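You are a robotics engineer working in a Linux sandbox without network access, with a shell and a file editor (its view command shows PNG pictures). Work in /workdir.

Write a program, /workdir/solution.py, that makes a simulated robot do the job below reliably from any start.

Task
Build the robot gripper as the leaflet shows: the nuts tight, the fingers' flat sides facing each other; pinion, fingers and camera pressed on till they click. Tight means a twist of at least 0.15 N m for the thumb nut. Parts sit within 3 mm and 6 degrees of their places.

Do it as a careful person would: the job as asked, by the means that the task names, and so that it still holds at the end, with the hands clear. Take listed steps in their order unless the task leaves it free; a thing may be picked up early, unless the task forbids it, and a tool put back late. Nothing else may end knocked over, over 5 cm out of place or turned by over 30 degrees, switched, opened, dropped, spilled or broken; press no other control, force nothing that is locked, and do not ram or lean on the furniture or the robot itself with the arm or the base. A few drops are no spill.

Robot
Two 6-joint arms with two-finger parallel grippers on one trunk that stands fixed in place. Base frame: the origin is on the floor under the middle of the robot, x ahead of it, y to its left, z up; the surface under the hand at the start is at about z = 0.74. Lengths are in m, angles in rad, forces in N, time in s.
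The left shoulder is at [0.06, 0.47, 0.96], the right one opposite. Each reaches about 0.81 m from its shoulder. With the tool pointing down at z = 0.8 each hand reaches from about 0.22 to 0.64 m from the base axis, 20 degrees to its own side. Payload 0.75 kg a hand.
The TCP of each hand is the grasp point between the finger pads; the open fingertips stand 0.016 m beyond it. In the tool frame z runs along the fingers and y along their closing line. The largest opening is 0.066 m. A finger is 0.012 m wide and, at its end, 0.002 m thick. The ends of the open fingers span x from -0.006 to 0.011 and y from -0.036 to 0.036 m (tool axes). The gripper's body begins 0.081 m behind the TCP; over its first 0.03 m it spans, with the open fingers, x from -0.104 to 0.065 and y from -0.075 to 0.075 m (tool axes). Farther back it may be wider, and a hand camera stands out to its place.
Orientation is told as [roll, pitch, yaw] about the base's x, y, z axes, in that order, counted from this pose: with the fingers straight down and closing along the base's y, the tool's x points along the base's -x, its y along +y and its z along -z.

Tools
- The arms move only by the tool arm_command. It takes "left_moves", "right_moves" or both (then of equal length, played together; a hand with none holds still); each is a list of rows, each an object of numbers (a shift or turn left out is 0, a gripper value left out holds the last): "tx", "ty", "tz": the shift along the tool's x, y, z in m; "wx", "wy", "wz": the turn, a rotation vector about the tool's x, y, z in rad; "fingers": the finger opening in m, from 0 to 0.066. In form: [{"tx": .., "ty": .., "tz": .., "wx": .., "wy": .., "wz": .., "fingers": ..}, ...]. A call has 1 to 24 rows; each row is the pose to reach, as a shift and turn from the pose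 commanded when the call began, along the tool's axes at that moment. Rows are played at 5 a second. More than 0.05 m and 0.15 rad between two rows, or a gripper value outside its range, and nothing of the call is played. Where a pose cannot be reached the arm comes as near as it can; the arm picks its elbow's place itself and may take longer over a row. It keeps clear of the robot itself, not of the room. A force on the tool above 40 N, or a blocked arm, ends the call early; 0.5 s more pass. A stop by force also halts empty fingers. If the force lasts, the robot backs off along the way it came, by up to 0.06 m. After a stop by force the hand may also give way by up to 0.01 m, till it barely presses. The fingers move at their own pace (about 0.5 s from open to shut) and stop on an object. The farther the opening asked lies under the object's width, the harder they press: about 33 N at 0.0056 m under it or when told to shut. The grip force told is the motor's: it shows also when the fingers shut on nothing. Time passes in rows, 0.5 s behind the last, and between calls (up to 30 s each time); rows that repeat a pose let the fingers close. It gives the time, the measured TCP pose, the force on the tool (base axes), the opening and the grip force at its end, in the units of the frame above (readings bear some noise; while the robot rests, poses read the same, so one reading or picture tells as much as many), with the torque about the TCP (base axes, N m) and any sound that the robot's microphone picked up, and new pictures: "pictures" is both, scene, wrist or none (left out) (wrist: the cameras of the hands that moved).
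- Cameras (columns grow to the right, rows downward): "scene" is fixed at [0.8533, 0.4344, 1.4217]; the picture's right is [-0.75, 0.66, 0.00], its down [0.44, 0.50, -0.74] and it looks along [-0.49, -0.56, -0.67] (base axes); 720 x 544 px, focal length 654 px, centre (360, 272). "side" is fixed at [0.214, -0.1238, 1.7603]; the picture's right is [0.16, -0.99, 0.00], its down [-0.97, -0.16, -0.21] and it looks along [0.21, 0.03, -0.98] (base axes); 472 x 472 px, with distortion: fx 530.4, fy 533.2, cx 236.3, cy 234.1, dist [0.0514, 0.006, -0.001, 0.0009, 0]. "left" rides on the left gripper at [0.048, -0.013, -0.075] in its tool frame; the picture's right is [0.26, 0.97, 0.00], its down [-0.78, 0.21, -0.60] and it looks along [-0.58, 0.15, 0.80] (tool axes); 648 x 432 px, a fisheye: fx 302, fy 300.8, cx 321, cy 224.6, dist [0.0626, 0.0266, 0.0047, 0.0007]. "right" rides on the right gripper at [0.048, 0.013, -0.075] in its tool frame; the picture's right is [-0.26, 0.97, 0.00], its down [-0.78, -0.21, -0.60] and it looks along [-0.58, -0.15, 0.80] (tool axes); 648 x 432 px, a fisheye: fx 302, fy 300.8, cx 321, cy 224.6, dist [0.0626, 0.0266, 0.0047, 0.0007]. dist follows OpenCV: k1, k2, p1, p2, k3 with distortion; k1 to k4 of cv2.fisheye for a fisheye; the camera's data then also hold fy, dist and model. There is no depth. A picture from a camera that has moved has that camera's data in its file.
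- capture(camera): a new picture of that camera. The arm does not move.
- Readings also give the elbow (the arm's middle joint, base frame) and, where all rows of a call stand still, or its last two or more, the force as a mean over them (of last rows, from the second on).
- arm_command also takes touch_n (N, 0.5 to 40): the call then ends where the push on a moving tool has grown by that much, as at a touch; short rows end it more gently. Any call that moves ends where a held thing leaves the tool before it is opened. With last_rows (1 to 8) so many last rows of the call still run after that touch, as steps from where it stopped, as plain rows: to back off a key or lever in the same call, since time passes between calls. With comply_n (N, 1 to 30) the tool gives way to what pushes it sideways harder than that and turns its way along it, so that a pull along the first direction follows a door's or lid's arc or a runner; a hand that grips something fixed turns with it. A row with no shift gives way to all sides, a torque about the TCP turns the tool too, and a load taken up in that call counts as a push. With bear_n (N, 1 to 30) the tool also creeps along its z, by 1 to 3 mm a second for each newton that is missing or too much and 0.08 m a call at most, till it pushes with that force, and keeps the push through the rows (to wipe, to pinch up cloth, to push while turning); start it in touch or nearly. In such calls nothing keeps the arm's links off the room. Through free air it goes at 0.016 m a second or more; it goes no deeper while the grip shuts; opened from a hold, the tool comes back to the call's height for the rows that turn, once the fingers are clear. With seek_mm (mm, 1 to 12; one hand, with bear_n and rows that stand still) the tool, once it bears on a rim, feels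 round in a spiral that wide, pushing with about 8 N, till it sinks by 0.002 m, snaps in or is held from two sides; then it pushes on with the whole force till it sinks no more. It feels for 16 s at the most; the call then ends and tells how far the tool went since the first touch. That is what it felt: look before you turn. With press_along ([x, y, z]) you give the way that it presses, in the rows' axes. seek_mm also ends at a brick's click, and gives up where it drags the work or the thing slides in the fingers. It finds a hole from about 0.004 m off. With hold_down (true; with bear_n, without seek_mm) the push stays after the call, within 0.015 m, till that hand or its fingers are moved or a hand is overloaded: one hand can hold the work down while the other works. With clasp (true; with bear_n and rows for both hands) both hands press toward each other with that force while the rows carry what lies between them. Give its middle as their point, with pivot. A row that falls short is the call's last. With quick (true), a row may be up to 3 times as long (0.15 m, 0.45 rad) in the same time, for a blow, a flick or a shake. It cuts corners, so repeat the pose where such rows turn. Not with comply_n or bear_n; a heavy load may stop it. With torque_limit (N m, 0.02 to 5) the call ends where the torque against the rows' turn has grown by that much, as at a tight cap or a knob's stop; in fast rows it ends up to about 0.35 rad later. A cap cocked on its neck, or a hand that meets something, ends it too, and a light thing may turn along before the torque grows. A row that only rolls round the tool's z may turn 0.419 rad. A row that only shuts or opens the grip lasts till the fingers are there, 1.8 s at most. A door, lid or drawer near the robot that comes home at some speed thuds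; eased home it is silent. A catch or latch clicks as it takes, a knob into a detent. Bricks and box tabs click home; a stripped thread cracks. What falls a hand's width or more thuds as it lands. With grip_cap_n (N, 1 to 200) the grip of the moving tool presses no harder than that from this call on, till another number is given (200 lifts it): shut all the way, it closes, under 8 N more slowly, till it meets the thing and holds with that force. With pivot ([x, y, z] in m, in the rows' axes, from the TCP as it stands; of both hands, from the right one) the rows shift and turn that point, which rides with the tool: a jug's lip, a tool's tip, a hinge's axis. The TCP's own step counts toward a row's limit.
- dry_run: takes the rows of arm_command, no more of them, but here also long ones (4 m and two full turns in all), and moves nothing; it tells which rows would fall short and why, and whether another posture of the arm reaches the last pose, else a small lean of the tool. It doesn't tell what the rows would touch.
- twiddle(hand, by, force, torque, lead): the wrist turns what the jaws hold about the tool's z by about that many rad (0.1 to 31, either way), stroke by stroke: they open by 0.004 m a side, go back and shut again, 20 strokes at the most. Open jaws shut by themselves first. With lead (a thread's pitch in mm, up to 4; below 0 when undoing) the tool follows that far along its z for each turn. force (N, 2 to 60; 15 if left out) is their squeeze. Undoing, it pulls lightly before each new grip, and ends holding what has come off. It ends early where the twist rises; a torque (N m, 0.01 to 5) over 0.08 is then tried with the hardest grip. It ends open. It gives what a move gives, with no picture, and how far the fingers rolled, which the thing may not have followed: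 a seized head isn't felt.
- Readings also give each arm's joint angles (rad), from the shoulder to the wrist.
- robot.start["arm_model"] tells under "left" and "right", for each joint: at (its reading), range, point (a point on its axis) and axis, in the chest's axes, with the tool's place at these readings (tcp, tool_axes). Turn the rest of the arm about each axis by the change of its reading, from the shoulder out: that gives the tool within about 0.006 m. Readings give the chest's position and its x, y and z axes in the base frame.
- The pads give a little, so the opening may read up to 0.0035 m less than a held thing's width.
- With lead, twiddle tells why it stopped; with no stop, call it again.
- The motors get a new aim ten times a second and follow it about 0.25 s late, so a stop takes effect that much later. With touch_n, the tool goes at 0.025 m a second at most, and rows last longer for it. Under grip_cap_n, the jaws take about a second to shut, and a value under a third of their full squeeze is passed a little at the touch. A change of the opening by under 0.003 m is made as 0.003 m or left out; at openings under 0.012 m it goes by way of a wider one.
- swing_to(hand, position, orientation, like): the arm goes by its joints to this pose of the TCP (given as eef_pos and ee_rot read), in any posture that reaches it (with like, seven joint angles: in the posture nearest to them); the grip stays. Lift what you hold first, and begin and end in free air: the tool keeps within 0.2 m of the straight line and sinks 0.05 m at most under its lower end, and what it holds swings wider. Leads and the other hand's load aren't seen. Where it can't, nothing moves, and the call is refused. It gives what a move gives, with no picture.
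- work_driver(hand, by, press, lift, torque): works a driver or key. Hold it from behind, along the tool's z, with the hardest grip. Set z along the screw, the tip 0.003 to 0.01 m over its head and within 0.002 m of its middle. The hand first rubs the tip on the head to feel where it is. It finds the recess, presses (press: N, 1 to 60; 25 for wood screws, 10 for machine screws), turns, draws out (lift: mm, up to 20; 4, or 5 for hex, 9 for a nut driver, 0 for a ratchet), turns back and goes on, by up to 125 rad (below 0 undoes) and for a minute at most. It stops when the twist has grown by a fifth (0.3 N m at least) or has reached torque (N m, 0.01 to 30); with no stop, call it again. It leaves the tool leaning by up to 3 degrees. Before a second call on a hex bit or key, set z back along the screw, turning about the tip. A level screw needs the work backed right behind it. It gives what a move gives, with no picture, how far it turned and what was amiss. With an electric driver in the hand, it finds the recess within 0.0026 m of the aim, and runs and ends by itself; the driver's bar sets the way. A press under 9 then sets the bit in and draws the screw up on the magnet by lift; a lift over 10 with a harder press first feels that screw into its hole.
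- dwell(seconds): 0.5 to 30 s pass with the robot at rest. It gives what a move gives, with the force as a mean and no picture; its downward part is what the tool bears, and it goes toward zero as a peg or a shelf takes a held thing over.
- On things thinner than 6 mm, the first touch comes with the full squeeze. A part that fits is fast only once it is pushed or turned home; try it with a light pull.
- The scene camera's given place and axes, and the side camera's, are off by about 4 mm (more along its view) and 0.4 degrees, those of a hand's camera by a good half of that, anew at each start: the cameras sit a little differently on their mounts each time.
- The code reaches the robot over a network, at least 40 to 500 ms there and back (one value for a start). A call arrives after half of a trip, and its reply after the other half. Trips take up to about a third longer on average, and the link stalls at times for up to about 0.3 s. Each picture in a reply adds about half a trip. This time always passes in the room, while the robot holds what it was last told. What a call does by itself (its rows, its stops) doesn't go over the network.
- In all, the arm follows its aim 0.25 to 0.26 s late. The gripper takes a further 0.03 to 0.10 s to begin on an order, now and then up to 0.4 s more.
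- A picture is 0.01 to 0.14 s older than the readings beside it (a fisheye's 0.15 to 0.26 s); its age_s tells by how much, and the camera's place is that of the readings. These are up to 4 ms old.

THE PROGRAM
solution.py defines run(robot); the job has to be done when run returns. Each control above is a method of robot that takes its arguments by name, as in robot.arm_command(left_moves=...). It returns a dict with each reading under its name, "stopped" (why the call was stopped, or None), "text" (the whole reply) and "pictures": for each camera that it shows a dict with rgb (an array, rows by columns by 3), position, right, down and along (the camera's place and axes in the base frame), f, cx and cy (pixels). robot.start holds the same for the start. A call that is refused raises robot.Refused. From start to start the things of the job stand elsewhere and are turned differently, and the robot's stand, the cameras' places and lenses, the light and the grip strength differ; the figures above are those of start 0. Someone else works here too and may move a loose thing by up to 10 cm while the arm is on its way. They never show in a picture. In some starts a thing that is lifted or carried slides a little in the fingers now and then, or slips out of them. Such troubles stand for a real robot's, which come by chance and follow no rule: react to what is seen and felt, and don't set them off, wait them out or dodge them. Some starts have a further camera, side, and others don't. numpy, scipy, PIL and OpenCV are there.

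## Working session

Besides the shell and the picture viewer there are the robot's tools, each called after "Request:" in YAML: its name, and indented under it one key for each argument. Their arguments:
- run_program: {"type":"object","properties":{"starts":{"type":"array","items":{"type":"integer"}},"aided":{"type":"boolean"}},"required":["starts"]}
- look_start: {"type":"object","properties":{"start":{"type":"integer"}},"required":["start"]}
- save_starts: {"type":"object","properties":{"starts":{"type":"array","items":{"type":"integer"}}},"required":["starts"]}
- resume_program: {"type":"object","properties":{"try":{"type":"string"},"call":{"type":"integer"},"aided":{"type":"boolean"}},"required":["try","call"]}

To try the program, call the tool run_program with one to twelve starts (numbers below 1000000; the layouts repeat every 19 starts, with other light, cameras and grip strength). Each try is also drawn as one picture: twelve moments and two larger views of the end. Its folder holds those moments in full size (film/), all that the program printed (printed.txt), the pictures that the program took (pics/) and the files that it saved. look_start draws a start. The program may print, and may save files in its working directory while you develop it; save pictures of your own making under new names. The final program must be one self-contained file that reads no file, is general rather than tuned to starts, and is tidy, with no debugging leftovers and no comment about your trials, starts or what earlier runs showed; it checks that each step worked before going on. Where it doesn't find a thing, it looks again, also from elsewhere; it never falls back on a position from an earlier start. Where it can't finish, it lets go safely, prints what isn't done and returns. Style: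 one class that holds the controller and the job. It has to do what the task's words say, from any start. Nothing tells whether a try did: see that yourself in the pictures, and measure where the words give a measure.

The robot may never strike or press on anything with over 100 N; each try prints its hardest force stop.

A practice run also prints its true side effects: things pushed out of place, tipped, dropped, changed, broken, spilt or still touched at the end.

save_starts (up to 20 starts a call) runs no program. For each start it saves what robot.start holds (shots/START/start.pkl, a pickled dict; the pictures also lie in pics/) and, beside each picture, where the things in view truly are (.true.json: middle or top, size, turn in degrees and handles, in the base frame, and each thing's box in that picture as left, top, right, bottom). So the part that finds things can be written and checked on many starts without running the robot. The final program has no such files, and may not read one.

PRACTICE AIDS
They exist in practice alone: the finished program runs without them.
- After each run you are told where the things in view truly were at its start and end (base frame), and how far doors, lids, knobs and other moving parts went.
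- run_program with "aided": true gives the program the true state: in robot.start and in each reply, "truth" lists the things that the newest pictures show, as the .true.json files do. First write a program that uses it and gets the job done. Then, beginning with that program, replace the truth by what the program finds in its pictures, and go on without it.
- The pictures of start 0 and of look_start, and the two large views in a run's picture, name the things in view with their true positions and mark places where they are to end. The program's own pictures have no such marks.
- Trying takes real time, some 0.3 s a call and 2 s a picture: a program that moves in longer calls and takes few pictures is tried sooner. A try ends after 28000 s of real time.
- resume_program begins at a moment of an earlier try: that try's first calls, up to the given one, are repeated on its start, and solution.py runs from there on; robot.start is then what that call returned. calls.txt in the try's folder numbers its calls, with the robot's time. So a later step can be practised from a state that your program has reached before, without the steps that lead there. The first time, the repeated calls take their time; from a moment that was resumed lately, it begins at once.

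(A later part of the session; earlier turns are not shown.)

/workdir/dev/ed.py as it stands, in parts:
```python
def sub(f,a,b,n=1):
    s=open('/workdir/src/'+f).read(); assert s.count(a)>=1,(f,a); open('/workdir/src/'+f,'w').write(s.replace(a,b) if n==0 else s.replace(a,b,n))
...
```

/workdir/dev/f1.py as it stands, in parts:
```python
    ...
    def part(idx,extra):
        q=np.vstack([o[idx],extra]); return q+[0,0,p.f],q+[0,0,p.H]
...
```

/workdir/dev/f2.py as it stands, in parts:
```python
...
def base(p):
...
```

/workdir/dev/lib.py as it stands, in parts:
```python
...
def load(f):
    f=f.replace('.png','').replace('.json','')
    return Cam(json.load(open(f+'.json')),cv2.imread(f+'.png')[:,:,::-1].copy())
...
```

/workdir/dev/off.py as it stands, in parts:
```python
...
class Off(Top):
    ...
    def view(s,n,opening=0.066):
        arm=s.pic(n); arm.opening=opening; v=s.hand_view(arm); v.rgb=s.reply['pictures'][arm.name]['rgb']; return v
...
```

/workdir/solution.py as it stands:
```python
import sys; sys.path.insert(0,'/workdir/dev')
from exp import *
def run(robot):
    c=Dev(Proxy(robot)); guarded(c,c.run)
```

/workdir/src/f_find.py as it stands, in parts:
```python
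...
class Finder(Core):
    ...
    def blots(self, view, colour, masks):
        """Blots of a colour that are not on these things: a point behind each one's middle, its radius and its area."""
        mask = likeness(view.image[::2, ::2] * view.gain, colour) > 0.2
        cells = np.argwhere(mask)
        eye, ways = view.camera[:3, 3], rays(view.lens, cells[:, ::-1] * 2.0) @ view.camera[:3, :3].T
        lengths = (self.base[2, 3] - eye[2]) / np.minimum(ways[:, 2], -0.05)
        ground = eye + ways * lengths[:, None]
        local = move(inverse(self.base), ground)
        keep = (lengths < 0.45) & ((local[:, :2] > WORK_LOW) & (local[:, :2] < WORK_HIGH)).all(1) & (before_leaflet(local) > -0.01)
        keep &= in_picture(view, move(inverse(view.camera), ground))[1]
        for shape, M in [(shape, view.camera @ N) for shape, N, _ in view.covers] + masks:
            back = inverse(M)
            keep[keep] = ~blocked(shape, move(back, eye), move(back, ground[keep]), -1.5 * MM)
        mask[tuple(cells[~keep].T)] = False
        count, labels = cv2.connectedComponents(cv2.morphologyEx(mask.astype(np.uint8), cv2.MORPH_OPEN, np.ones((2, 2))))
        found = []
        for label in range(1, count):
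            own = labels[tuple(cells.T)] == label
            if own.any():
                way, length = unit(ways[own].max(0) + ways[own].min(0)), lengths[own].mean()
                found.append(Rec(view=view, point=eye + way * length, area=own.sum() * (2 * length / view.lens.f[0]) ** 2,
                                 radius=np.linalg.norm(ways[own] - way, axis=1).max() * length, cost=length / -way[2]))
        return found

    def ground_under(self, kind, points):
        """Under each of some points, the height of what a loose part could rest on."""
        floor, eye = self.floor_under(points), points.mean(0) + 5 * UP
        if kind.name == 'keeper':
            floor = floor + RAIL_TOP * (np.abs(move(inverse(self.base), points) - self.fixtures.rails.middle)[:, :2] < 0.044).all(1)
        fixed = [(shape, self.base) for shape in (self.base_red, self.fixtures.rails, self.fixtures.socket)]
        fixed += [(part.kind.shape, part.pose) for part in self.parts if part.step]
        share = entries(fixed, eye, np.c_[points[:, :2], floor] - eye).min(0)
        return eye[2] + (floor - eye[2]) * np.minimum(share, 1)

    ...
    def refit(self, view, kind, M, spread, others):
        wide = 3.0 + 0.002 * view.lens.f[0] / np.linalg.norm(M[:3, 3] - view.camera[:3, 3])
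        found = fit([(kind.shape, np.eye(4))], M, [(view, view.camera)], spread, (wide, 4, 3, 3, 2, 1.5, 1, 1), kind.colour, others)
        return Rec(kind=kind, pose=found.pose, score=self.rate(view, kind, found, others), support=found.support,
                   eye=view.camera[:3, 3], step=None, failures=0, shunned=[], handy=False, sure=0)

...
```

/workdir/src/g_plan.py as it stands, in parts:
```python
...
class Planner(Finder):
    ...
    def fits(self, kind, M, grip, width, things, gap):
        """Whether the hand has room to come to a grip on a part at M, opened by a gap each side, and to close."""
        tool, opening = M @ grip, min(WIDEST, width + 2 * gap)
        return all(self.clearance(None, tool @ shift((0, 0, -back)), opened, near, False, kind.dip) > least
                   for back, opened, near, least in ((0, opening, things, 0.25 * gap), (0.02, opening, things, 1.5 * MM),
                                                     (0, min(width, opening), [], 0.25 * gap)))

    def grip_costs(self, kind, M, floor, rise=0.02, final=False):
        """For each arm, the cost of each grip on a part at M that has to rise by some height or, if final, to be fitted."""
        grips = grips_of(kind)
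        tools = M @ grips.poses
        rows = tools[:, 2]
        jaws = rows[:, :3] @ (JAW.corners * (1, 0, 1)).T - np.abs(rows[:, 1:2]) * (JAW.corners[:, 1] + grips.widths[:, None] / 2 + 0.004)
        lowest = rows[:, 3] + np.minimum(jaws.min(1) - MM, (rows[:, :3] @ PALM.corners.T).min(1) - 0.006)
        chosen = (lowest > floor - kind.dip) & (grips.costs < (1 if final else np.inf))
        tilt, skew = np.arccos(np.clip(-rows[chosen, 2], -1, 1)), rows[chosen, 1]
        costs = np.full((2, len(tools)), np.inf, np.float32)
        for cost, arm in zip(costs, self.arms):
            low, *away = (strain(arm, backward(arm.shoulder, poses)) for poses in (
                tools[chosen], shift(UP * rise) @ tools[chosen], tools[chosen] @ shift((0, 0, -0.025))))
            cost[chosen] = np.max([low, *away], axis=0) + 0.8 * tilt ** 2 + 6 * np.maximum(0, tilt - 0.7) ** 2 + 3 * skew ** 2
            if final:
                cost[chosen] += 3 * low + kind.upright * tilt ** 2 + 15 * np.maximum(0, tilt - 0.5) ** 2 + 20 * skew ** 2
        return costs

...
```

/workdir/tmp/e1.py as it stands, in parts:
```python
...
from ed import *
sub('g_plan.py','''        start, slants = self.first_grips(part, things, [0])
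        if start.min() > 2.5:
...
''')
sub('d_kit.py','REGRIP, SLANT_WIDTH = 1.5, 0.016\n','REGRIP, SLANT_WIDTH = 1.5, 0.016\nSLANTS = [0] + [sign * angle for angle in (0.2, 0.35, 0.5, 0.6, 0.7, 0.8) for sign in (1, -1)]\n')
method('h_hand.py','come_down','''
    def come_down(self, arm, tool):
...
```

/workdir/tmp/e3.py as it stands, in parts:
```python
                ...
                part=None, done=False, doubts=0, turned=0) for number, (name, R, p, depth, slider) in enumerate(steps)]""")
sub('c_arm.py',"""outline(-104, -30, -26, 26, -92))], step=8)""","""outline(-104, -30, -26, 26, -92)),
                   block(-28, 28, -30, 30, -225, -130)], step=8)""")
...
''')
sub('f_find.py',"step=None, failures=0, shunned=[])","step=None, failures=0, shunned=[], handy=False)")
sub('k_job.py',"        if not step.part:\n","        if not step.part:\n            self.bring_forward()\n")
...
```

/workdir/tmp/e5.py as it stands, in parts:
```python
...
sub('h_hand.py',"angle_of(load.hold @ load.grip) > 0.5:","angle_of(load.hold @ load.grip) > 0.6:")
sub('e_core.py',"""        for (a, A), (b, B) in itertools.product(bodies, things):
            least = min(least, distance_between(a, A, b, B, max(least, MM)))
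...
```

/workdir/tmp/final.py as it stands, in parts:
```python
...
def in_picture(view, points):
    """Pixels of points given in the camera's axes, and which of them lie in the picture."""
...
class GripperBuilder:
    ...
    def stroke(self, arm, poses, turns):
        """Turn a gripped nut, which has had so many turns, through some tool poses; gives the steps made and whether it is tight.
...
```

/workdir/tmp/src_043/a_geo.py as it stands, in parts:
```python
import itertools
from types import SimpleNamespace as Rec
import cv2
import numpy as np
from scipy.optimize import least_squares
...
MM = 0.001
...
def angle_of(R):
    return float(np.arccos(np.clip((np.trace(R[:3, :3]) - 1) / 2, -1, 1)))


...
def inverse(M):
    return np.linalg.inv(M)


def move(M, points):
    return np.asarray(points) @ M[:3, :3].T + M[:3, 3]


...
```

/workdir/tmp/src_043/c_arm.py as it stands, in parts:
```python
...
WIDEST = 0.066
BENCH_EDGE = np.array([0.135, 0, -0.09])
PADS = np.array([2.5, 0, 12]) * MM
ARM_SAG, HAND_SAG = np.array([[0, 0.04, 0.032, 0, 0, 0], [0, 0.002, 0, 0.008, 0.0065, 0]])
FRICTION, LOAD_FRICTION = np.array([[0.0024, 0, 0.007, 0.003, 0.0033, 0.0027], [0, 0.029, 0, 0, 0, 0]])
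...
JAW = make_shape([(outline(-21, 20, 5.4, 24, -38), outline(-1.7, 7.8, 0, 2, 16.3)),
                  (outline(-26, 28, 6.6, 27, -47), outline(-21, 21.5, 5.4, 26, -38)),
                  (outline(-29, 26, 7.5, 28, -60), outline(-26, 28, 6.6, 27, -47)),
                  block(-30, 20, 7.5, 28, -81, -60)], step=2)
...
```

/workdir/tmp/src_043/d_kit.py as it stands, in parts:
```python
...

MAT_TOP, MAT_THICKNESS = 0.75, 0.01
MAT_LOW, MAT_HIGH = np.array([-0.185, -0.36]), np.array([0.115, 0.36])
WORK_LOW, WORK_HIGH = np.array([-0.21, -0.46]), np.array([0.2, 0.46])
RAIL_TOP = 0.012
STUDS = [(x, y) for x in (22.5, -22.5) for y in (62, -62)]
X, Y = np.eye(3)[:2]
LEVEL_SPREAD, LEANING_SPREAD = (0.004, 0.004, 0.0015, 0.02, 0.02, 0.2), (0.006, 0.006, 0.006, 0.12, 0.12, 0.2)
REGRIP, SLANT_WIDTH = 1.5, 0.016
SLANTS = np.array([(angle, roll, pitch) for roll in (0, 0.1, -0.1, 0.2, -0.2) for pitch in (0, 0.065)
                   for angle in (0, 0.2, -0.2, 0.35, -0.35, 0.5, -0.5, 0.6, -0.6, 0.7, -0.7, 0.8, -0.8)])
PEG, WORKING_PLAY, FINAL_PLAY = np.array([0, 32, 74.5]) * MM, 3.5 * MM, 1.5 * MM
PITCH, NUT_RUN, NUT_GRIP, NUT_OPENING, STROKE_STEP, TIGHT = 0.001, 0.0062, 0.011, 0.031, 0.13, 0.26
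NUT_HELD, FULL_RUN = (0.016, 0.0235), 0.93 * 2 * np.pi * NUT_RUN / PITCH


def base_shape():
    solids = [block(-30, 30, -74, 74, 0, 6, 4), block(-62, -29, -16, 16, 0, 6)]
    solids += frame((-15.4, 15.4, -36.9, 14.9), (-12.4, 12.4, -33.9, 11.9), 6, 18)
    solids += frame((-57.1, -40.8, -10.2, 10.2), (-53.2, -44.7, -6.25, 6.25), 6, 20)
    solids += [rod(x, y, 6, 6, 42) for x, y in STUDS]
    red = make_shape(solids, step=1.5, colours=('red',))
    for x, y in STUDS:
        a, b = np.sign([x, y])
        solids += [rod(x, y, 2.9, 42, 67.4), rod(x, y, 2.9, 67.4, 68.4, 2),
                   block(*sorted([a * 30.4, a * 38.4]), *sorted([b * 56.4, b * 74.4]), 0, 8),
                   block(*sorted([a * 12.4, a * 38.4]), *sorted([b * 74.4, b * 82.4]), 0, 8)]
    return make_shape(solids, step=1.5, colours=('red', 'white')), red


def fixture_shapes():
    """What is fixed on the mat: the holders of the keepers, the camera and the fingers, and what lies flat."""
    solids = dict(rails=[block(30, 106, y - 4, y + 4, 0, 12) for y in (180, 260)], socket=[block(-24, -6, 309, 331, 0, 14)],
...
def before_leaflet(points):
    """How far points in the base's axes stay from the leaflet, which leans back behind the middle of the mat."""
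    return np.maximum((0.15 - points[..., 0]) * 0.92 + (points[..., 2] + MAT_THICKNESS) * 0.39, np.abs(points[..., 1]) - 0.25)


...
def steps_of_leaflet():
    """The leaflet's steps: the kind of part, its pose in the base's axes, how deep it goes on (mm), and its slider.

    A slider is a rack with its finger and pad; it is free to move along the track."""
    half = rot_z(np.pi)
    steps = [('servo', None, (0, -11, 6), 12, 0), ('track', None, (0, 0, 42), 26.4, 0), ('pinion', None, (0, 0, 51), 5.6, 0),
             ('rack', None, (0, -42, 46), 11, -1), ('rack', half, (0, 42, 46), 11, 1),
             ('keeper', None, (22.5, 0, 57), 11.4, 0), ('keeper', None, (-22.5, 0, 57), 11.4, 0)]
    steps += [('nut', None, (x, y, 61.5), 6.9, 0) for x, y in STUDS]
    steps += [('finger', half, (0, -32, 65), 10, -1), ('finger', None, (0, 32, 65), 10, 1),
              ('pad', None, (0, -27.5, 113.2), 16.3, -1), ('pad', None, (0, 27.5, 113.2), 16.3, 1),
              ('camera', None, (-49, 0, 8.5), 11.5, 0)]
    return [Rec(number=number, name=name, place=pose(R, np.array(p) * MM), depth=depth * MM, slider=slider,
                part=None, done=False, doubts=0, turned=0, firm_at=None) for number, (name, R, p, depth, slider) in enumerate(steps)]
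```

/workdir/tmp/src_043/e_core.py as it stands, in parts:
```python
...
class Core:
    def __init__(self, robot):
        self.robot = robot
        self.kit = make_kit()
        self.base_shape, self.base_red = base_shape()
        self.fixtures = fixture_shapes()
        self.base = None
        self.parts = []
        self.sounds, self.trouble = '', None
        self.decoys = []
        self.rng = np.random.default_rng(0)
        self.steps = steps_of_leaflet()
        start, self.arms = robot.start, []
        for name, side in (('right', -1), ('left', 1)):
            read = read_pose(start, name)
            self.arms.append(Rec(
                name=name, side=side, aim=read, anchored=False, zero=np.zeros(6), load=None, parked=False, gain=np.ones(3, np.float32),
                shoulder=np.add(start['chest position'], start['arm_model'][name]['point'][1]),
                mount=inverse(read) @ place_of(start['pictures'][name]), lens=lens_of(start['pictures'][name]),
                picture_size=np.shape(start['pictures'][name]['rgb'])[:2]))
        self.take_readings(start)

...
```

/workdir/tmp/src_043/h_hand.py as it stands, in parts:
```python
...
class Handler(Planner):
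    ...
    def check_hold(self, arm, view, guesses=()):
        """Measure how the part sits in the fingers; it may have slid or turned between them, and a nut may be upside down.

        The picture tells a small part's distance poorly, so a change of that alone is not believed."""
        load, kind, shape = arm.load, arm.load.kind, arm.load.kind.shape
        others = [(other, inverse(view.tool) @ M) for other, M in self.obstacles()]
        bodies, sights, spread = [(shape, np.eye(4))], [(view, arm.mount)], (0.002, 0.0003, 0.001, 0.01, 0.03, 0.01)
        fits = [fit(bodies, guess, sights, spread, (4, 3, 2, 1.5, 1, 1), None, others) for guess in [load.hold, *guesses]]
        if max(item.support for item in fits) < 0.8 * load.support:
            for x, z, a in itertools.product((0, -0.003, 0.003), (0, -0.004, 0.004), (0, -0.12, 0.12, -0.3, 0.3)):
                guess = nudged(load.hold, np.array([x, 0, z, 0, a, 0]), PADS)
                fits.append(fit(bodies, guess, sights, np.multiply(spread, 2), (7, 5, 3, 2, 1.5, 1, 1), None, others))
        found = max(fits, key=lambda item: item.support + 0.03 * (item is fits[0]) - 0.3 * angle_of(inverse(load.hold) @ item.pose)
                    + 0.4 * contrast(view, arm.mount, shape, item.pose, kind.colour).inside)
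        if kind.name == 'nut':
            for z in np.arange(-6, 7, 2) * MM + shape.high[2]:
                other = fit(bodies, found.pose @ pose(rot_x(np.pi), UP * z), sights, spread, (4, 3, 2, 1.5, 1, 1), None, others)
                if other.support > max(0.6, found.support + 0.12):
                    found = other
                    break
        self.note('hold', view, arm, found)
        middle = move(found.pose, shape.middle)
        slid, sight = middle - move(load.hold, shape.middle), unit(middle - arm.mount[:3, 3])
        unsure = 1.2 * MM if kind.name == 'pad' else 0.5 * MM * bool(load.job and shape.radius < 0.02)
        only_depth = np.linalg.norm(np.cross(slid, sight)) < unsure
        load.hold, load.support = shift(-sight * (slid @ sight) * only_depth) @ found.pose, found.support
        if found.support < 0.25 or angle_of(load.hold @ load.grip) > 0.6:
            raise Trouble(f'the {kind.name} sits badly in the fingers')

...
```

```bash
cd /workdir && python - <<'EOF'
import sys; sys.path.insert(0,'dev')
from ed import *
sub('d_kit.py',"""                part=None, done=False, doubts=0, turned=0, firm_at=None) for number, (name, R, p, depth, slider) in enumerate(steps)]""",
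"""                part=None, done=False, doubts=0, turned=0, firm_at=None)
            for number, (name, R, p, depth, slider) in enumerate(steps)]""")
sub('e_core.py',"""zero=np.zeros(6), load=None, parked=False, gain=np.ones(3, np.float32),
""","""zero=np.zeros(6), load=None, parked=False,
""")
sub('e_core.py',"""                picture_size=np.shape(start['pictures'][name]['rgb'])[:2]))""","""                picture_size=np.shape(start['pictures'][name]['rgb'])[:2], gain=np.ones(3, np.float32)))""")
sub('f_find.py',"""        keep = (lengths < 0.45) & ((local[:, :2] > WORK_LOW) & (local[:, :2] < WORK_HIGH)).all(1) & (before_leaflet(local) > -0.01)
        keep &= in_picture(view, move(inverse(view.camera), ground))[1]
""","""        keep = (lengths < 0.45) & ((local[:, :2] > WORK_LOW) & (local[:, :2] < WORK_HIGH)).all(1)
        keep &= (before_leaflet(local) > -0.01) & in_picture(view, move(inverse(view.camera), ground))[1]
""")
sub('f_find.py',"""            floor = floor + RAIL_TOP * (np.abs(move(inverse(self.base), points) - self.fixtures.rails.middle)[:, :2] < 0.044).all(1)
""","""            on_rails = (np.abs(move(inverse(self.base), points) - self.fixtures.rails.middle)[:, :2] < 0.044).all(1)
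            floor = floor + RAIL_TOP * on_rails
""")
sub('f_find.py',"""spread, (wide, 4, 3, 3, 2, 1.5, 1, 1), kind.colour, others)""","""spread, (wide, 4, 3, 3, 2, 1.5, 1, 1),
                    kind.colour, others)""")
sub('g_plan.py',"""        rows = tools[:, 2]
        jaws = rows[:, :3] @ (JAW.corners * (1, 0, 1)).T - np.abs(rows[:, 1:2]) * (JAW.corners[:, 1] + grips.widths[:, None] / 2 + 0.004)
""","""        rows, spans = tools[:, 2], JAW.corners[:, 1] + grips.widths[:, None] / 2 + 0.004
        jaws = rows[:, :3] @ (JAW.corners * (1, 0, 1)).T - np.abs(rows[:, 1:2]) * spans
""")
sub('h_hand.py',"""        found = max(fits, key=lambda item: item.support + 0.03 * (item is fits[0]) - 0.3 * angle_of(inverse(load.hold) @ item.pose)
""","""        found = max(fits, key=lambda item: item.support + 0.03 * (item is fits[0])
                    - 0.3 * angle_of(inverse(load.hold) @ item.pose)
""")
sub('d_kit.py',"""MAT_TOP, MAT_THICKNESS = 0.75, 0.01
MAT_LOW, MAT_HIGH = np.array([-0.185, -0.36]), np.array([0.115, 0.36])
WORK_LOW, WORK_HIGH = np.array([-0.21, -0.46]), np.array([0.2, 0.46])
RAIL_TOP = 0.012
STUDS = [(x, y) for x in (22.5, -22.5) for y in (62, -62)]
X, Y = np.eye(3)[:2]
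LEVEL_SPREAD, LEANING_SPREAD = (0.004, 0.004, 0.0015, 0.02, 0.02, 0.2), (0.006, 0.006, 0.006, 0.12, 0.12, 0.2)
REGRIP, SLANT_WIDTH = 1.5, 0.016
SLANTS = np.array([(angle, roll, pitch) for roll in (0, 0.1, -0.1, 0.2, -0.2) for pitch in (0, 0.065)
                   for angle in (0, 0.2, -0.2, 0.35, -0.35, 0.5, -0.5, 0.6, -0.6, 0.7, -0.7, 0.8, -0.8)])
PEG, WORKING_PLAY, FINAL_PLAY = np.array([0, 32, 74.5]) * MM, 3.5 * MM, 1.5 * MM
PITCH, NUT_RUN, NUT_GRIP, NUT_OPENING, STROKE_STEP, TIGHT = 0.001, 0.0062, 0.011, 0.031, 0.13, 0.26
NUT_HELD, FULL_RUN = (0.016, 0.0235), 0.93 * 2 * np.pi * NUT_RUN / PITCH
""","""X, Y = np.eye(3)[:2]
MAT_TOP, MAT_THICKNESS, RAIL_TOP = 0.75, 0.01, 0.012

# The corners of the mat and of the area that is searched, and the studs (mm), in the axes of the gripper's base.
MAT_LOW, MAT_HIGH = np.array([-0.185, -0.36]), np.array([0.115, 0.36])
WORK_LOW, WORK_HIGH = np.array([-0.21, -0.46]), np.array([0.2, 0.46])
STUDS = [(x, y) for x in (22.5, -22.5) for y in (62, -62)]

# How far a fit may shift and turn a loose part that lies level, and one that leans on something.
LEVEL_SPREAD, LEANING_SPREAD = (0.004, 0.004, 0.0015, 0.02, 0.02, 0.2), (0.006, 0.006, 0.006, 0.12, 0.12, 0.2)

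# The cost of changing a grip; the opening that a radian of slant adds; the slants at which a hand may come to a part.
REGRIP, SLANT_WIDTH = 1.5, 0.016
SLANTS = np.array([(angle, roll, pitch) for roll in (0, 0.1, -0.1, 0.2, -0.2) for pitch in (0, 0.065)
                   for angle in (0, 0.2, -0.2, 0.35, -0.35, 0.5, -0.5, 0.6, -0.6, 0.7, -0.7, 0.8, -0.8)])

# A rack's peg, and how far a rack may be off along the track during the work and at its end.
PEG, WORKING_PLAY, FINAL_PLAY = np.array([0, 32, 74.5]) * MM, 3.5 * MM, 1.5 * MM

# A nut: its thread's pitch and length, the turn (rad) that brings it down, and the twist (N m) that it is given.
PITCH, NUT_RUN, TIGHT = 0.001, 0.0062, 0.26
FULL_RUN = 0.93 * 2 * np.pi * NUT_RUN / PITCH

# The height at which a nut is gripped, the opening round it and on it, and the turn (rad) of one row of a stroke.
NUT_GRIP, NUT_OPENING, NUT_HELD, STROKE_STEP = 0.011, 0.031, (0.016, 0.0235), 0.13
""")
sub('c_arm.py',"""BENCH_EDGE = np.array([0.135, 0, -0.09])
PADS = np.array([2.5, 0, 12]) * MM
ARM_SAG""","""BENCH_EDGE = np.array([0.135, 0, -0.09])  # of the robot's own stand, from the shoulder
PADS = np.array([2.5, 0, 12]) * MM  # where the fingertips grip, in the tool's axes

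# For each joint: how far it trails its command by weight and by friction (rad), and its stiffness (N m a radian).
ARM_SAG""")
sub('a_geo.py',"""from types import SimpleNamespace as Rec
""","""from types import SimpleNamespace as Rec

""")
EOF
python dev/build.py && python /tmp/t10.py 2>&1 | tail -5 | cut -c1-200; sed -n 100,238p src/a_geo.py
```

```text
unused attr None
2354 lines; longest 130 over 130: []
ok 7
trouble Trouble('the hand met something beside the nut') 9
[-1.1  0.3 -4.5]
log [4. 0. 0.]
trouble Trouble('the pad cannot reach its place as it is held') 1
    x, y = x / z, y / z
    s = x * x + y * y
    g = 1 + s * (k[0] + s * (k[1] + s * k[4]))
    return np.stack([x * g + 2 * k[2] * x * y + k[3] * (s + 2 * x * x),
                     y * g + k[2] * (s + 2 * y * y) + 2 * k[3] * x * y], -1) * lens.f + lens.c


def rays(lens, pixels):
    """Unit rays, in the camera's axes, through pixels."""
    q, k = (np.asarray(pixels, float) - lens.c) / lens.f, lens.k
    if lens.fisheye:
        d = np.linalg.norm(q, axis=-1) + 1e-12
        t = d.copy()
        for _ in range(6):
            s = t * t
            t = t - ((t * (1 + s * (k[0] + s * (k[1] + s * (k[2] + s * k[3])))) - d)
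                     / (1 + s * (3 * k[0] + s * (5 * k[1] + s * (7 * k[2] + s * 9 * k[3])))))
        return np.concatenate([q * (np.sin(t) / d)[..., None], np.cos(t)[..., None]], -1)
    v = np.concatenate([q, np.ones(q.shape[:-1] + (1,))], -1)
    for _ in range(6):
        v[..., :2] += q - (project(lens, v) - lens.c) / lens.f
    return unit(v)


def pixel_jacobian(lens, points):
    """Pixels, and their derivatives by the points (n, 2, 3)."""
    px = project(lens, points)
    return px, np.stack([(project(lens, points + 1e-6 * e) - px) * 1e6 for e in np.eye(3)], -1)


def sample(image, px):
    """Bilinear samples of an image at an (n, m, 2) array of pixels."""
    return cv2.remap(image, px.astype(np.float32), None, cv2.INTER_LINEAR, borderMode=cv2.BORDER_REPLICATE)


# ---------------------------------------------------------------- shapes (given in mm, kept in m)

def outline(x0, x1, y0, y1, z, r=0.0):
    """A rectangle at height z, with corners rounded by r."""
    corners = [(x1 - r, y1 - r), (x0 + r, y1 - r), (x0 + r, y0 + r), (x1 - r, y0 + r)]
    arc = np.linspace(0, np.pi / 2, 5) if r else [0.0]
    return np.array([(x + r * np.cos(a + i * np.pi / 2), y + r * np.sin(a + i * np.pi / 2), z)
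                     for i, (x, y) in enumerate(corners) for a in arc])


def circle(x, y, z, r, n=24):
    a = np.arange(n) * 2 * np.pi / n
    r = r * 2 / (1 + np.cos(np.pi / n))
    return np.stack([x + r * np.cos(a), y + r * np.sin(a), np.full(n, float(z))], -1)


def block(x0, x1, y0, y1, z0, z1, r=0.0):
    return outline(x0, x1, y0, y1, z0, r), outline(x0, x1, y0, y1, z1, r)


def rod(x, y, r, z0, z1, r1=None):
    return circle(x, y, z0, r), circle(x, y, z1, r if r1 is None else r1)


def frame(outer, inner, z0, z1):
    """Four walls between two rectangles (x0, x1, y0, y1)."""
    (a, b, c, d), (e, f, g, h) = outer, inner
    return [block(a, e, c, d, z0, z1), block(f, b, c, d, z0, z1),
            block(a, b, c, g, z0, z1), block(a, b, h, d, z0, z1)]


def depth_in(shape, points):
    """How far points lie inside a shape; outside, minus a lower bound of their distance."""
    h = points @ shape.normals.T - shape.offsets
    return -np.maximum.reduceat(h, shape.starts, axis=-1).min(-1)


def make_shape(solids, rings=(), step=1.0, colours=()):
    """A body of convex solids (bottom and top polygon each), with points along all its edges.

    rings are rims of holes: (polygon, sign of the z normal of the face they lie in).
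    colours: the body's main colour, then others that it shows or may be taken for."""
    vertices, normals, offsets, starts, edges = [], [], [], [], []
    for low, high in solids:
        n, first = len(low), len(vertices)
        vertices += [*low, *high]
        side = unit(np.cross(np.roll(low, -1, 0) - low + np.roll(high, -1, 0) - high,
                             high - low + np.roll(high - low, -1, 0)))
        starts.append(len(normals))
        normals += [*side, -UP, UP]
        offsets += [*(side * low).sum(1), -low[0, 2], high[0, 2]]
        for i in range(n):
            j = (i + 1) % n
            edges += [(first + i, first + j, side[i], -UP, 0), (first + n + i, first + n + j, side[i], UP, 0),
                      (first + i, first + n + i, side[i], side[i - 1], int(side[i] @ side[i - 1] > 0.9))]
    for ring, sign in rings:
        n, first = len(ring), len(vertices)
        vertices += [*ring]
        edges += [(first + i, first + (i + 1) % n, sign * UP, sign * UP, 2) for i in range(n)]
    V = np.array(vertices) * MM
    shape = Rec(corners=np.vstack([np.vstack(s) for s in solids]) * MM, normals=np.array(normals),
                offsets=np.array(offsets) * MM, starts=np.array(starts), colours=colours)
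    ends = np.cumsum([0] + [2 * len(low) for low, _ in solids])
    shape.slices = [slice(i, j) for i, j in zip(ends, ends[1:])]
    low, high = shape.corners.min(0), shape.corners.max(0)
    shape.low, shape.high = low, high
    shape.middle, shape.radius = (low + high) / 2, np.linalg.norm(high - low) / 2
    a, b, n1, n2, kind = (np.array(column) for column in zip(*edges))
    count = np.maximum(1, np.round(np.linalg.norm(V[b] - V[a], axis=1) / (step * MM))).astype(int)
    edge = np.repeat(np.arange(len(a)), count)
    along = np.concatenate([(np.arange(c) + 0.5) / c for c in count])[:, None]
    a, b, n1, n2, kind = a[edge], b[edge], n1[edge], n2[edge], kind[edge]
    P = V[a] * (1 - along) + V[b] * along
    inside = sum(depth_in(shape, P + 0.05 * MM * (i * n1 + j * n2)) > 0 for i in (-1, 1) for j in (-1, 1))
    keep = (kind == 2) | np.where(kind == 1, depth_in(shape, P + 0.05 * MM * (n1 + n2)) < 0, inside % 2 == 1)
    keep[np.setdiff1d(np.flatnonzero(keep), np.flatnonzero(keep)[
        np.unique(np.round(P[keep] / (0.3 * step * MM)), axis=0, return_index=True)[1]])] = False
    shape.points, shape.tangents = P[keep], unit(V[b] - V[a])[keep]
    shape.n1, shape.n2, shape.kind, shape.edge = n1[keep], n2[keep], kind[keep], edge[keep]
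    shape.convex = (inside == 1)[keep] | (shape.kind == 1)
    return shape


def entry(shape, eye, ways, skin=0.0):
    """In multiples of some ways, how far from an eye they meet a shape (all in its axes); infinite where they miss."""
    out = np.full(len(ways), np.inf, np.float32)
    near = np.linalg.norm(np.cross(unit(ways), shape.middle - eye), axis=1) < shape.radius + abs(skin)
    if near.any():
        slope = (ways[near] @ shape.normals.T).astype(np.float32)
        slope[np.abs(slope) < 1e-9] = 1e-9
        t = (shape.offsets - skin - shape.normals @ eye).astype(np.float32) / slope
        enter = np.maximum.reduceat(np.where(slope < 0, t, np.float32(0)), shape.starts, axis=1)
        leave = np.minimum.reduceat(np.where(slope > 0, t, np.float32(np.inf)), shape.starts, axis=1)
        out[near] = np.where(enter < leave, enter, np.inf).min(1)
    return out


def entries(things, eye, ways):
    """The same for each of some (shape, pose)."""
    return np.array([entry(shape, (eye - M[:3, 3]) @ M[:3, :3], ways @ M[:3, :3]) for shape, M in things])


def blocked(shape, eye, points, skin=0.15 * MM):
    """Which points the shape hides from the eye (all in the shape's axes)."""
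```

```bash
cd /workdir && cat src/b_vision.py; sed -n 82,130p src/c_arm.py
```

```text
from a_geo import *


# ---------------------------------------------------------------- pictures

MAT_COLOUR = np.array([150, 180, 205], np.float32)


def make_view(picture):
    """A picture with its lens and place; covers are (shape, pose in the camera's axes, margin) of what hides it."""
    image = cv2.GaussianBlur(np.asarray(picture['rgb']).astype(np.float32), (0, 0), 0.7)
    return Rec(image=image, lens=lens_of(picture), camera=place_of(picture), gain=np.ones(3, np.float32),
               covers=[], arm=None)


def in_picture(view, points):
    """Pixels of points given in the camera's axes, and which of them lie in the picture."""
    px = project(view.lens, points)
    h, w = view.image.shape[:2]
    inside = (points[..., 2] > 0.01) & (px > 3).all(-1) & (px < (w - 4, h - 4)).all(-1)
    if view.lens.fisheye:
        inside &= np.linalg.norm(px - view.lens.c, axis=-1) < 0.54 * w
    return px, inside


def likeness(rgb, colour):
    """From -1 to 1: how well balanced pixels match one of the kit's colours."""
    logs = np.log(rgb + 8)
    u, v, light = logs[..., 0] - logs[..., 1], logs[..., 2] - logs[..., 1], rgb.max(-1)
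    tests = {
        'red': lambda: [(u - 0.55) / 0.25, (v + 0.55) / 0.2],
        'blue': lambda: [(v - 0.4) / 0.12],
        'yellow': lambda: [(-v - 0.9 * u - 0.32) / 0.1, (0.36 - 0.15 * v - u) / 0.08],
        'orange': lambda: [(u - 0.34 + 0.15 * v) / 0.08, (-v - 0.35) / 0.15],
        'black': lambda: [(np.maximum(58, 118 - 190 * np.abs(u - v)) - light) / 15, (0.4 - np.abs(u)) / 0.1],
        'grey': lambda: [(np.clip(300 - 1300 * np.abs(u - v + 0.04), 58, 165) - light) / 15, (0.3 - np.abs(u)) / 0.1],
        'white': lambda: [(light - 90) / 20, (u - v + 0.14) / 0.07, (0.28 - u + v) / 0.07],
        'mat': lambda: [(light - 100) / 20, (v - u - 0.17) / 0.06, (0.55 - v + u) / 0.1],
    }
    return np.clip(np.minimum.reduce(tests[colour]()), -1, 1).astype(np.float32)


def seen_edges(view, shape, M, covers):
    """Indices of the edge points that a view shows of a shape at M; poses are in the camera's axes."""
    eye = inverse(M)[:3, 3]
    d = unit(eye - shape.points)
    f1, f2 = (d * shape.n1).sum(1), (d * shape.n2).sum(1)
    facing = np.where(shape.kind == 1, f1 * f2 < 0, np.maximum(f1, f2) > 0.03)
    i = np.flatnonzero(facing | ~shape.convex & (shape.kind == 0))
    i = i[in_picture(view, move(M, shape.points[i]))[1]]
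    for other, N, margin in covers:
        back = inverse(N)
        i = i[~blocked(other, back[:3, 3], move(back @ M, shape.points[i]), -margin)]
    return i[~blocked(shape, eye, shape.points[i])]


def contour_sides(shape, eye, i):
    """For edge points on a shape's contour the direction out of it, for the others zero."""
    across = unit(np.cross(shape.tangents[i], shape.points[i] - eye))
    hit = [blocked(shape, eye, eye + 3 * (shape.points[i] + s * 0.5 * MM * across - eye), 0) for s in (-1, 1)]
    return across * (hit[0].astype(float) - hit[1])[:, None]


def edge_lines(view, points, tangents):
    """Pixels of edge points (camera's axes), the edges' normals there, and the pixels gained along them per metre."""
    px, J = pixel_jacobian(view.lens, points)
    t = unit(np.einsum('nij,nj->ni', J, tangents))
    normal = np.stack([-t[:, 1], t[:, 0]], -1)
    return px, normal, np.einsum('ni,nij->nj', normal, J)


def edge_offsets(view, px, normal, edge, sigma):
    """For each point the offset of the picture's likeliest edge along its normal, and that edge's strength."""
    reach = np.ceil(2.5 * sigma)
    s = np.arange(-reach - 1, reach + 1.01, 0.5)
    colours = sample(view.image, px[:, None] + normal[:, None] * s[None, :, None]) * view.gain
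    level = colours.mean(-1)[:, 2:-2]
    colours = (colours / 128) ** 1.4 * 91
    slope = colours[:, 2:] - colours[:, :-2]
    total, count = slope.copy(), np.ones(len(px))
    for k in (1, 2):
        same = edge[k:] == edge[:-k]
        total[k:][same] += slope[:-k][same]
        total[:-k][same] += slope[k:][same]
        count[k:] += same
        count[:-k] += same
    g = np.sqrt((total ** 2).sum(-1)) / count[:, None]
    left, mid, right, s = g[:, :-2], g[:, 1:-1], g[:, 2:], s[2:-2]
    strength = mid ** 2 / (mid ** 2 + 0.4 * (level + 10) * (level / 128 + 0.01) ** 0.8)
    merit = np.where((mid >= left) & (mid > right), strength * np.exp(-0.5 * (s / sigma) ** 2), 0)
    rows, best = np.arange(len(px)), merit.argmax(1)
    a, b, c = left[rows, best], mid[rows, best], right[rows, best]
    offset = s[best] + 0.25 * np.clip((c - a) / np.maximum(2 * b - a - c, 1e-6), -1, 1)
    return offset, np.where(merit[rows, best] > 0, strength[rows, best], 0)


def colour_offsets(view, px, outward, colour, sigma):
    """For each contour point the offset outward at which the colour ends, and how sharply it does."""
    reach = int(np.ceil(2 * sigma))
    s = np.arange(-reach - 3, reach + 3.01)
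    like = likeness(sample(view.image, px[:, None] + outward[:, None] * s[None, :, None]) * view.gain, colour)
    step = (like[:, :-5] + like[:, 1:-4] + like[:, 2:-3] - like[:, 3:-2] - like[:, 4:-1] - like[:, 5:]) / 6
    s = s[2:-3] + 0.5
    best = (step * np.exp(-0.25 * (s / sigma) ** 2)).argmax(1)
    return s[best], np.clip(step[np.arange(len(px)), best], 0, 1)


def nudged(M, x, about):
    """A pose shifted by x[:3] and turned by x[3:] about a point."""
    R = turn(x[3:])
    return pose(R, about + x[:3] - R @ about) @ M


def fit(bodies, M, sights, spread, sigmas, colour=None, others=()):
    """Refine the pose M of a rigid group of (shape, pose) on the edges in some (view, camera pose).

    spread: how far M may be off, in shift and turn. sigmas: search widths in pixels, round by round;
    with a colour, those over 2 go by that colour's contour. others: (shape, pose) that may stand in front."""
    start, middle = M, move(bodies[0][1], bodies[0][0].middle)
    prior = np.diag(1 / np.asarray(spread, float) ** 2)
    seen, known, support, count = [], np.zeros((6, 6)), 0.0, 0
    for round_, sigma in enumerate(sigmas):
        if round_ % 3 == 0:
            seen = [piece for view, camera in sights for piece in seen_pieces(bodies, M, view, camera, others, colour)]
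        about = move(M, middle)
        known, pull, support, count = np.zeros((6, 6)), np.zeros(6), 0.0, 0
        for view, camera, points, tangents, edge, outward in seen:
            to_camera = inverse(camera) @ M
            px, normal, gain = edge_lines(view, move(to_camera, points), tangents @ to_camera[:3, :3].T)
            if colour and sigma > 2:
                side = np.sign((gain * (outward @ to_camera[:3, :3].T)).sum(1))
                offset, weight = colour_offsets(view, px, normal * side[:, None], colour, sigma)
                offset, weight = offset * side, weight * side ** 2
            else:
                offset, weight = edge_offsets(view, px, normal, edge, sigma)
            support += (weight * np.exp(-0.5 * (offset / 0.7) ** 2)).sum()
            count += len(px)
            weight = weight / (1 + (offset / (0.6 * sigma)) ** 2) / max(2, sigma) ** 2 * 2
            gain = gain @ camera[:3, :3].T
            J = np.hstack([gain, np.cross(move(M, points) - about, gain)])
            known += J.T @ (J * weight[:, None])
            pull += J.T @ (weight * offset)
        gone = np.r_[about - move(start, middle), turn_vector(M[:3, :3] @ start[:3, :3].T)]
        M = nudged(M, np.linalg.solve(known + prior, pull - prior @ gone), about)
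    return Rec(pose=M, known=known, support=support / (count + 10), count=count)


def seen_pieces(bodies, M, view, camera, others, colour):
    """The edge points that a view shows of each body of a group, in the group's axes."""
    back = inverse(camera)
    placed = [(shape, back @ M @ N, 0.3 * MM) for shape, N in bodies]
    front = view.covers + [(shape, back @ N, MM) for shape, N in others]
    for k, (shape, N) in enumerate(bodies):
        i = seen_edges(view, shape, placed[k][1], front + placed[:k] + placed[k + 1:])
        if len(i):
            outward = contour_sides(shape, inverse(placed[k][1])[:3, 3], i) @ N[:3, :3].T if colour else None
            yield view, camera, move(N, shape.points[i]), shape.tangents[i] @ N[:3, :3].T, shape.edge[i], outward


def paint(canvas, shape, M, focal, value=1, grow=0):
    """Draw the silhouette of a shape at M into the middle of a pinhole picture."""
    points = move(M, shape.corners)
    px = points[:, :2] / np.maximum(points[:, 2:], 0.004) * focal + (len(canvas) - 1) / 2
    px = np.clip(px * 16, -3e5, 3e5).astype(np.int32)
    for solid in shape.slices:
        if points[solid, 2].max() > 0.004:
            hull = cv2.convexHull(px[solid])
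            cv2.fillConvexPoly(canvas, hull, value, cv2.LINE_8, 4)
            if grow:
                cv2.polylines(canvas, [hull], True, value, 2 * grow, cv2.LINE_8, 4)
    return canvas


def make_patch(view, camera, point, half, size, others=()):
    """A square pinhole picture round a point, half metres to each side, with a mask of what is not hidden."""
    target = move(inverse(camera), point)
    along = unit(target)
    right = unit(np.cross([0, 1, 0], along))
    axes = pose(np.stack([right, np.cross(along, right), along], 1))
    focal = (size - 1) / 2 * np.linalg.norm(target) / half
    steps = (np.arange(size) - (size - 1) / 2) / focal
    grid = np.stack([*np.meshgrid(steps, steps), np.ones((size, size))], -1)
    px, inside = in_picture(view, grid @ axes[:3, :3].T)
    hidden = np.zeros((size, size), np.uint8)
    for shape, N, _ in view.covers:
        paint(hidden, shape, inverse(axes) @ N, focal, grow=1)
    for shape, N in others:
        paint(hidden, shape, inverse(camera @ axes) @ N, focal)
    return Rec(rgb=sample(view.image, px) * view.gain, free=inside & (hidden == 0), focal=focal, camera=camera @ axes,
               ways=grid.reshape(-1, 3) @ (camera @ axes)[:3, :3].T)


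def colour_fills(patch, groups, others):
    """For groups of the same shapes at different poses: how many pixels of a patch would show each group
    against a ground of another colour, and by how many more of these have its colours than not."""
    eye, colours = patch.camera[:3, 3], [shape.colours[0] for shape, _ in groups[0]]
    ground = entries(others, eye, patch.ways)
    nearest, distance = ground.argmin(0), ground.min(0)
    telling = np.array([patch.free.ravel() & (np.array([colour not in shape.colours for shape, _ in others])[nearest]
                                              | np.isinf(distance)) for colour in colours])
    likes, counts, sums = np.array([likeness(patch.rgb, colour).ravel() for colour in colours]), [], []
    for group in groups:
        own = entries(group, eye, patch.ways)
        shown = (own == own.min(0)) & (own < distance) & telling
        counts.append(shown.sum())
        sums.append(likes[shown].sum())
    return np.array(counts), np.array(sums)


def stencil(shape, M, focal, size):
    """A shape's silhouette and a narrow band round it."""
    inner = paint(np.zeros((size, size), np.uint8), shape, M, focal)
    inner = cv2.erode(inner, np.ones((2, 2), np.uint8), anchor=(0, 0)) | cv2.erode(inner, np.ones((2, 2), np.uint8))
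    return inner.astype(np.float32), (cv2.dilate(inner, np.ones((7, 7), np.uint8)) - inner).astype(np.float32)


def match_outlines(patch, colour, shape, poses, size):
    """Slide the silhouette of each pose over a patch; gives (contrast, pose turned to its best place)."""
    like = likeness(patch.rgb, colour) * patch.free
    eye, back, found = patch.camera[:3, 3], inverse(patch.camera), []
    for M in poses:
        inner, band = stencil(shape, back @ M, patch.focal, size)
        weights = inner / (inner.sum() + 1) - band / (band.sum() + 1)
        _, best, _, place = cv2.minMaxLoc(cv2.matchTemplate(like, weights, cv2.TM_CCORR))
        off = (np.array(place) - (len(like) - size) / 2) / patch.focal
        middle = move(M, shape.middle)
        ray = patch.camera[:3, :3] @ np.r_[off, 1]
        found.append((best / 2, M, eye + unit(ray) * np.linalg.norm(middle - eye) - middle))
    return sorted(found, key=lambda item: -item[0])


def contrast(view, camera, shape, M, colour, others=()):
    """From -1 to 1, how well a shape at M fills a blot of its colour; and how much of it is in sight."""
    patch = make_patch(view, camera, move(M, shape.middle), 1.25 * shape.radius, 96, others)
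    inner, band = stencil(shape, inverse(patch.camera) @ M, patch.focal, 96)
    like, inner_seen, band_seen = likeness(patch.rgb, colour), inner * patch.free, band * patch.free
    return Rec(inside=(like * inner_seen).sum() / (inner_seen.sum() + 5), seen=inner_seen.sum() / (inner.sum() + 1),
               outside=(like * band_seen).sum() / (band_seen.sum() + 5))
JAW = make_shape([(outline(-21, 20, 5.4, 24, -38), outline(-1.7, 7.8, 0, 2, 16.3)),
                  (outline(-26, 28, 6.6, 27, -47), outline(-21, 21.5, 5.4, 26, -38)),
                  (outline(-29, 26, 7.5, 28, -60), outline(-26, 28, 6.6, 27, -47)),
                  block(-30, 20, 7.5, 28, -81, -60)], step=2)
PALM = make_shape([block(-32, 32, -75, 75, -130, -81), block(30, 65, -35, 35, -130, -78),
                   (outline(-112, -30, -26, 26, -130), outline(-104, -30, -26, 26, -92)),
                   block(-28, 28, -30, 30, -225, -130)], step=8)
JAW_EDGES = (np.array([[(-2.05, 0.11, 16.6), (-23.08, 5.89, -42.53)], [(-1.23, -0.04, 17.3), (5.06, 0.12, 17.64)],
                       [(7.77, 2.14, 18.47), (16.78, 19.98, -24.94)], [(2.03, 2.06, -0.98), (8.7, 5.53, -35.36)],
                       [(8.68, 6.01, -40.6), (14.56, 7.1, -47.03)], [(-5.43, 7.29, -54.61), (12.2, 7.73, -54.46)],
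                       [(0.2, 2.4, -4.48), (-15.78, 6.73, -49.56)]]) + (0.15, 0, -1.15)) * MM


def jaw_poses(opening):
    return [pose(np.diag([1.0, s, 1.0]), [0, s * opening / 2, 0]) for s in (1, -1)]


def fit_mount(views, told):
    """The hand camera's pose in the tool's axes, from the edges of the open fingers in its pictures."""
    along = np.linspace(0, 1, 14)[:, None, None]
    line = (JAW_EDGES[:, 0] * (1 - along) + JAW_EDGES[:, 1] * along).transpose(1, 0, 2).reshape(-1, 3)
    way = np.repeat(unit(JAW_EDGES[:, 1] - JAW_EDGES[:, 0]), 14, 0)
    points = np.vstack([move(N, line) for N in jaw_poses(WIDEST)])
    tangents = np.vstack([way @ N[:3, :3].T for N in jaw_poses(WIDEST)])
    edge, prior = np.arange(len(points)) // 14, np.diag(1 / np.repeat([0.003, 0.003], 3) ** 2)
    best = None
    for guess in itertools.product((0, 0.004, -0.004), repeat=3):
        x = np.r_[guess, 0, 0, 0]
        for sigma in (10, 7, 5, 4, 3, 2, 1.5, 1, 1):
            back = inverse(told @ twist(x))
            P, known, pull, support = move(back, points), prior.copy(), -prior @ x, 0
            for view in views:
                px, normal, gain = edge_lines(view, P, tangents @ back[:3, :3].T)
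                offset, weight = edge_offsets(view, px, normal, edge, sigma)
                weight = (weight ** (4 if sigma > 3 else 1)) * in_picture(view, P)[1] / (1 + (offset / (0.6 * sigma)) ** 2)
                J = -np.hstack([gain, np.cross(P, gain)])
                known += J.T @ (J * weight[:, None]) / len(views)
                pull += J.T @ (weight * offset) / len(views)
                support += weight.mean() / len(views)
            x = x + np.linalg.solve(known, pull)
        if best is None or support > best.support:
            best = Rec(pose=told @ twist(x), known=known, support=support)
    return best
```

```bash
cd /workdir && python dev/build.py /workdir/solution.py && cp solution.py tmp/final_044.py && cp -r src tmp/src_044 && python -c "
import ast,sys
s=open('solution.py').read(); ast.parse(s)
import re
print([l for l in s.split('\n') if re.search(r'\bopen\(|pickle|self\.note|print\(|start [0-9]|trial',l)])
import importlib.util as u
sp=u.spec_from_file_location('m','solution.py'); m=u.module_from_spec(sp); sp.loader.exec_module(m); print(m.run)
"
```

```text
unused attr None
2354 lines; longest 130 over 130: []
["            print(f'Not done: {left} ({self.trouble}).')"]
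<function run at 0x7f3db3583b00>
```

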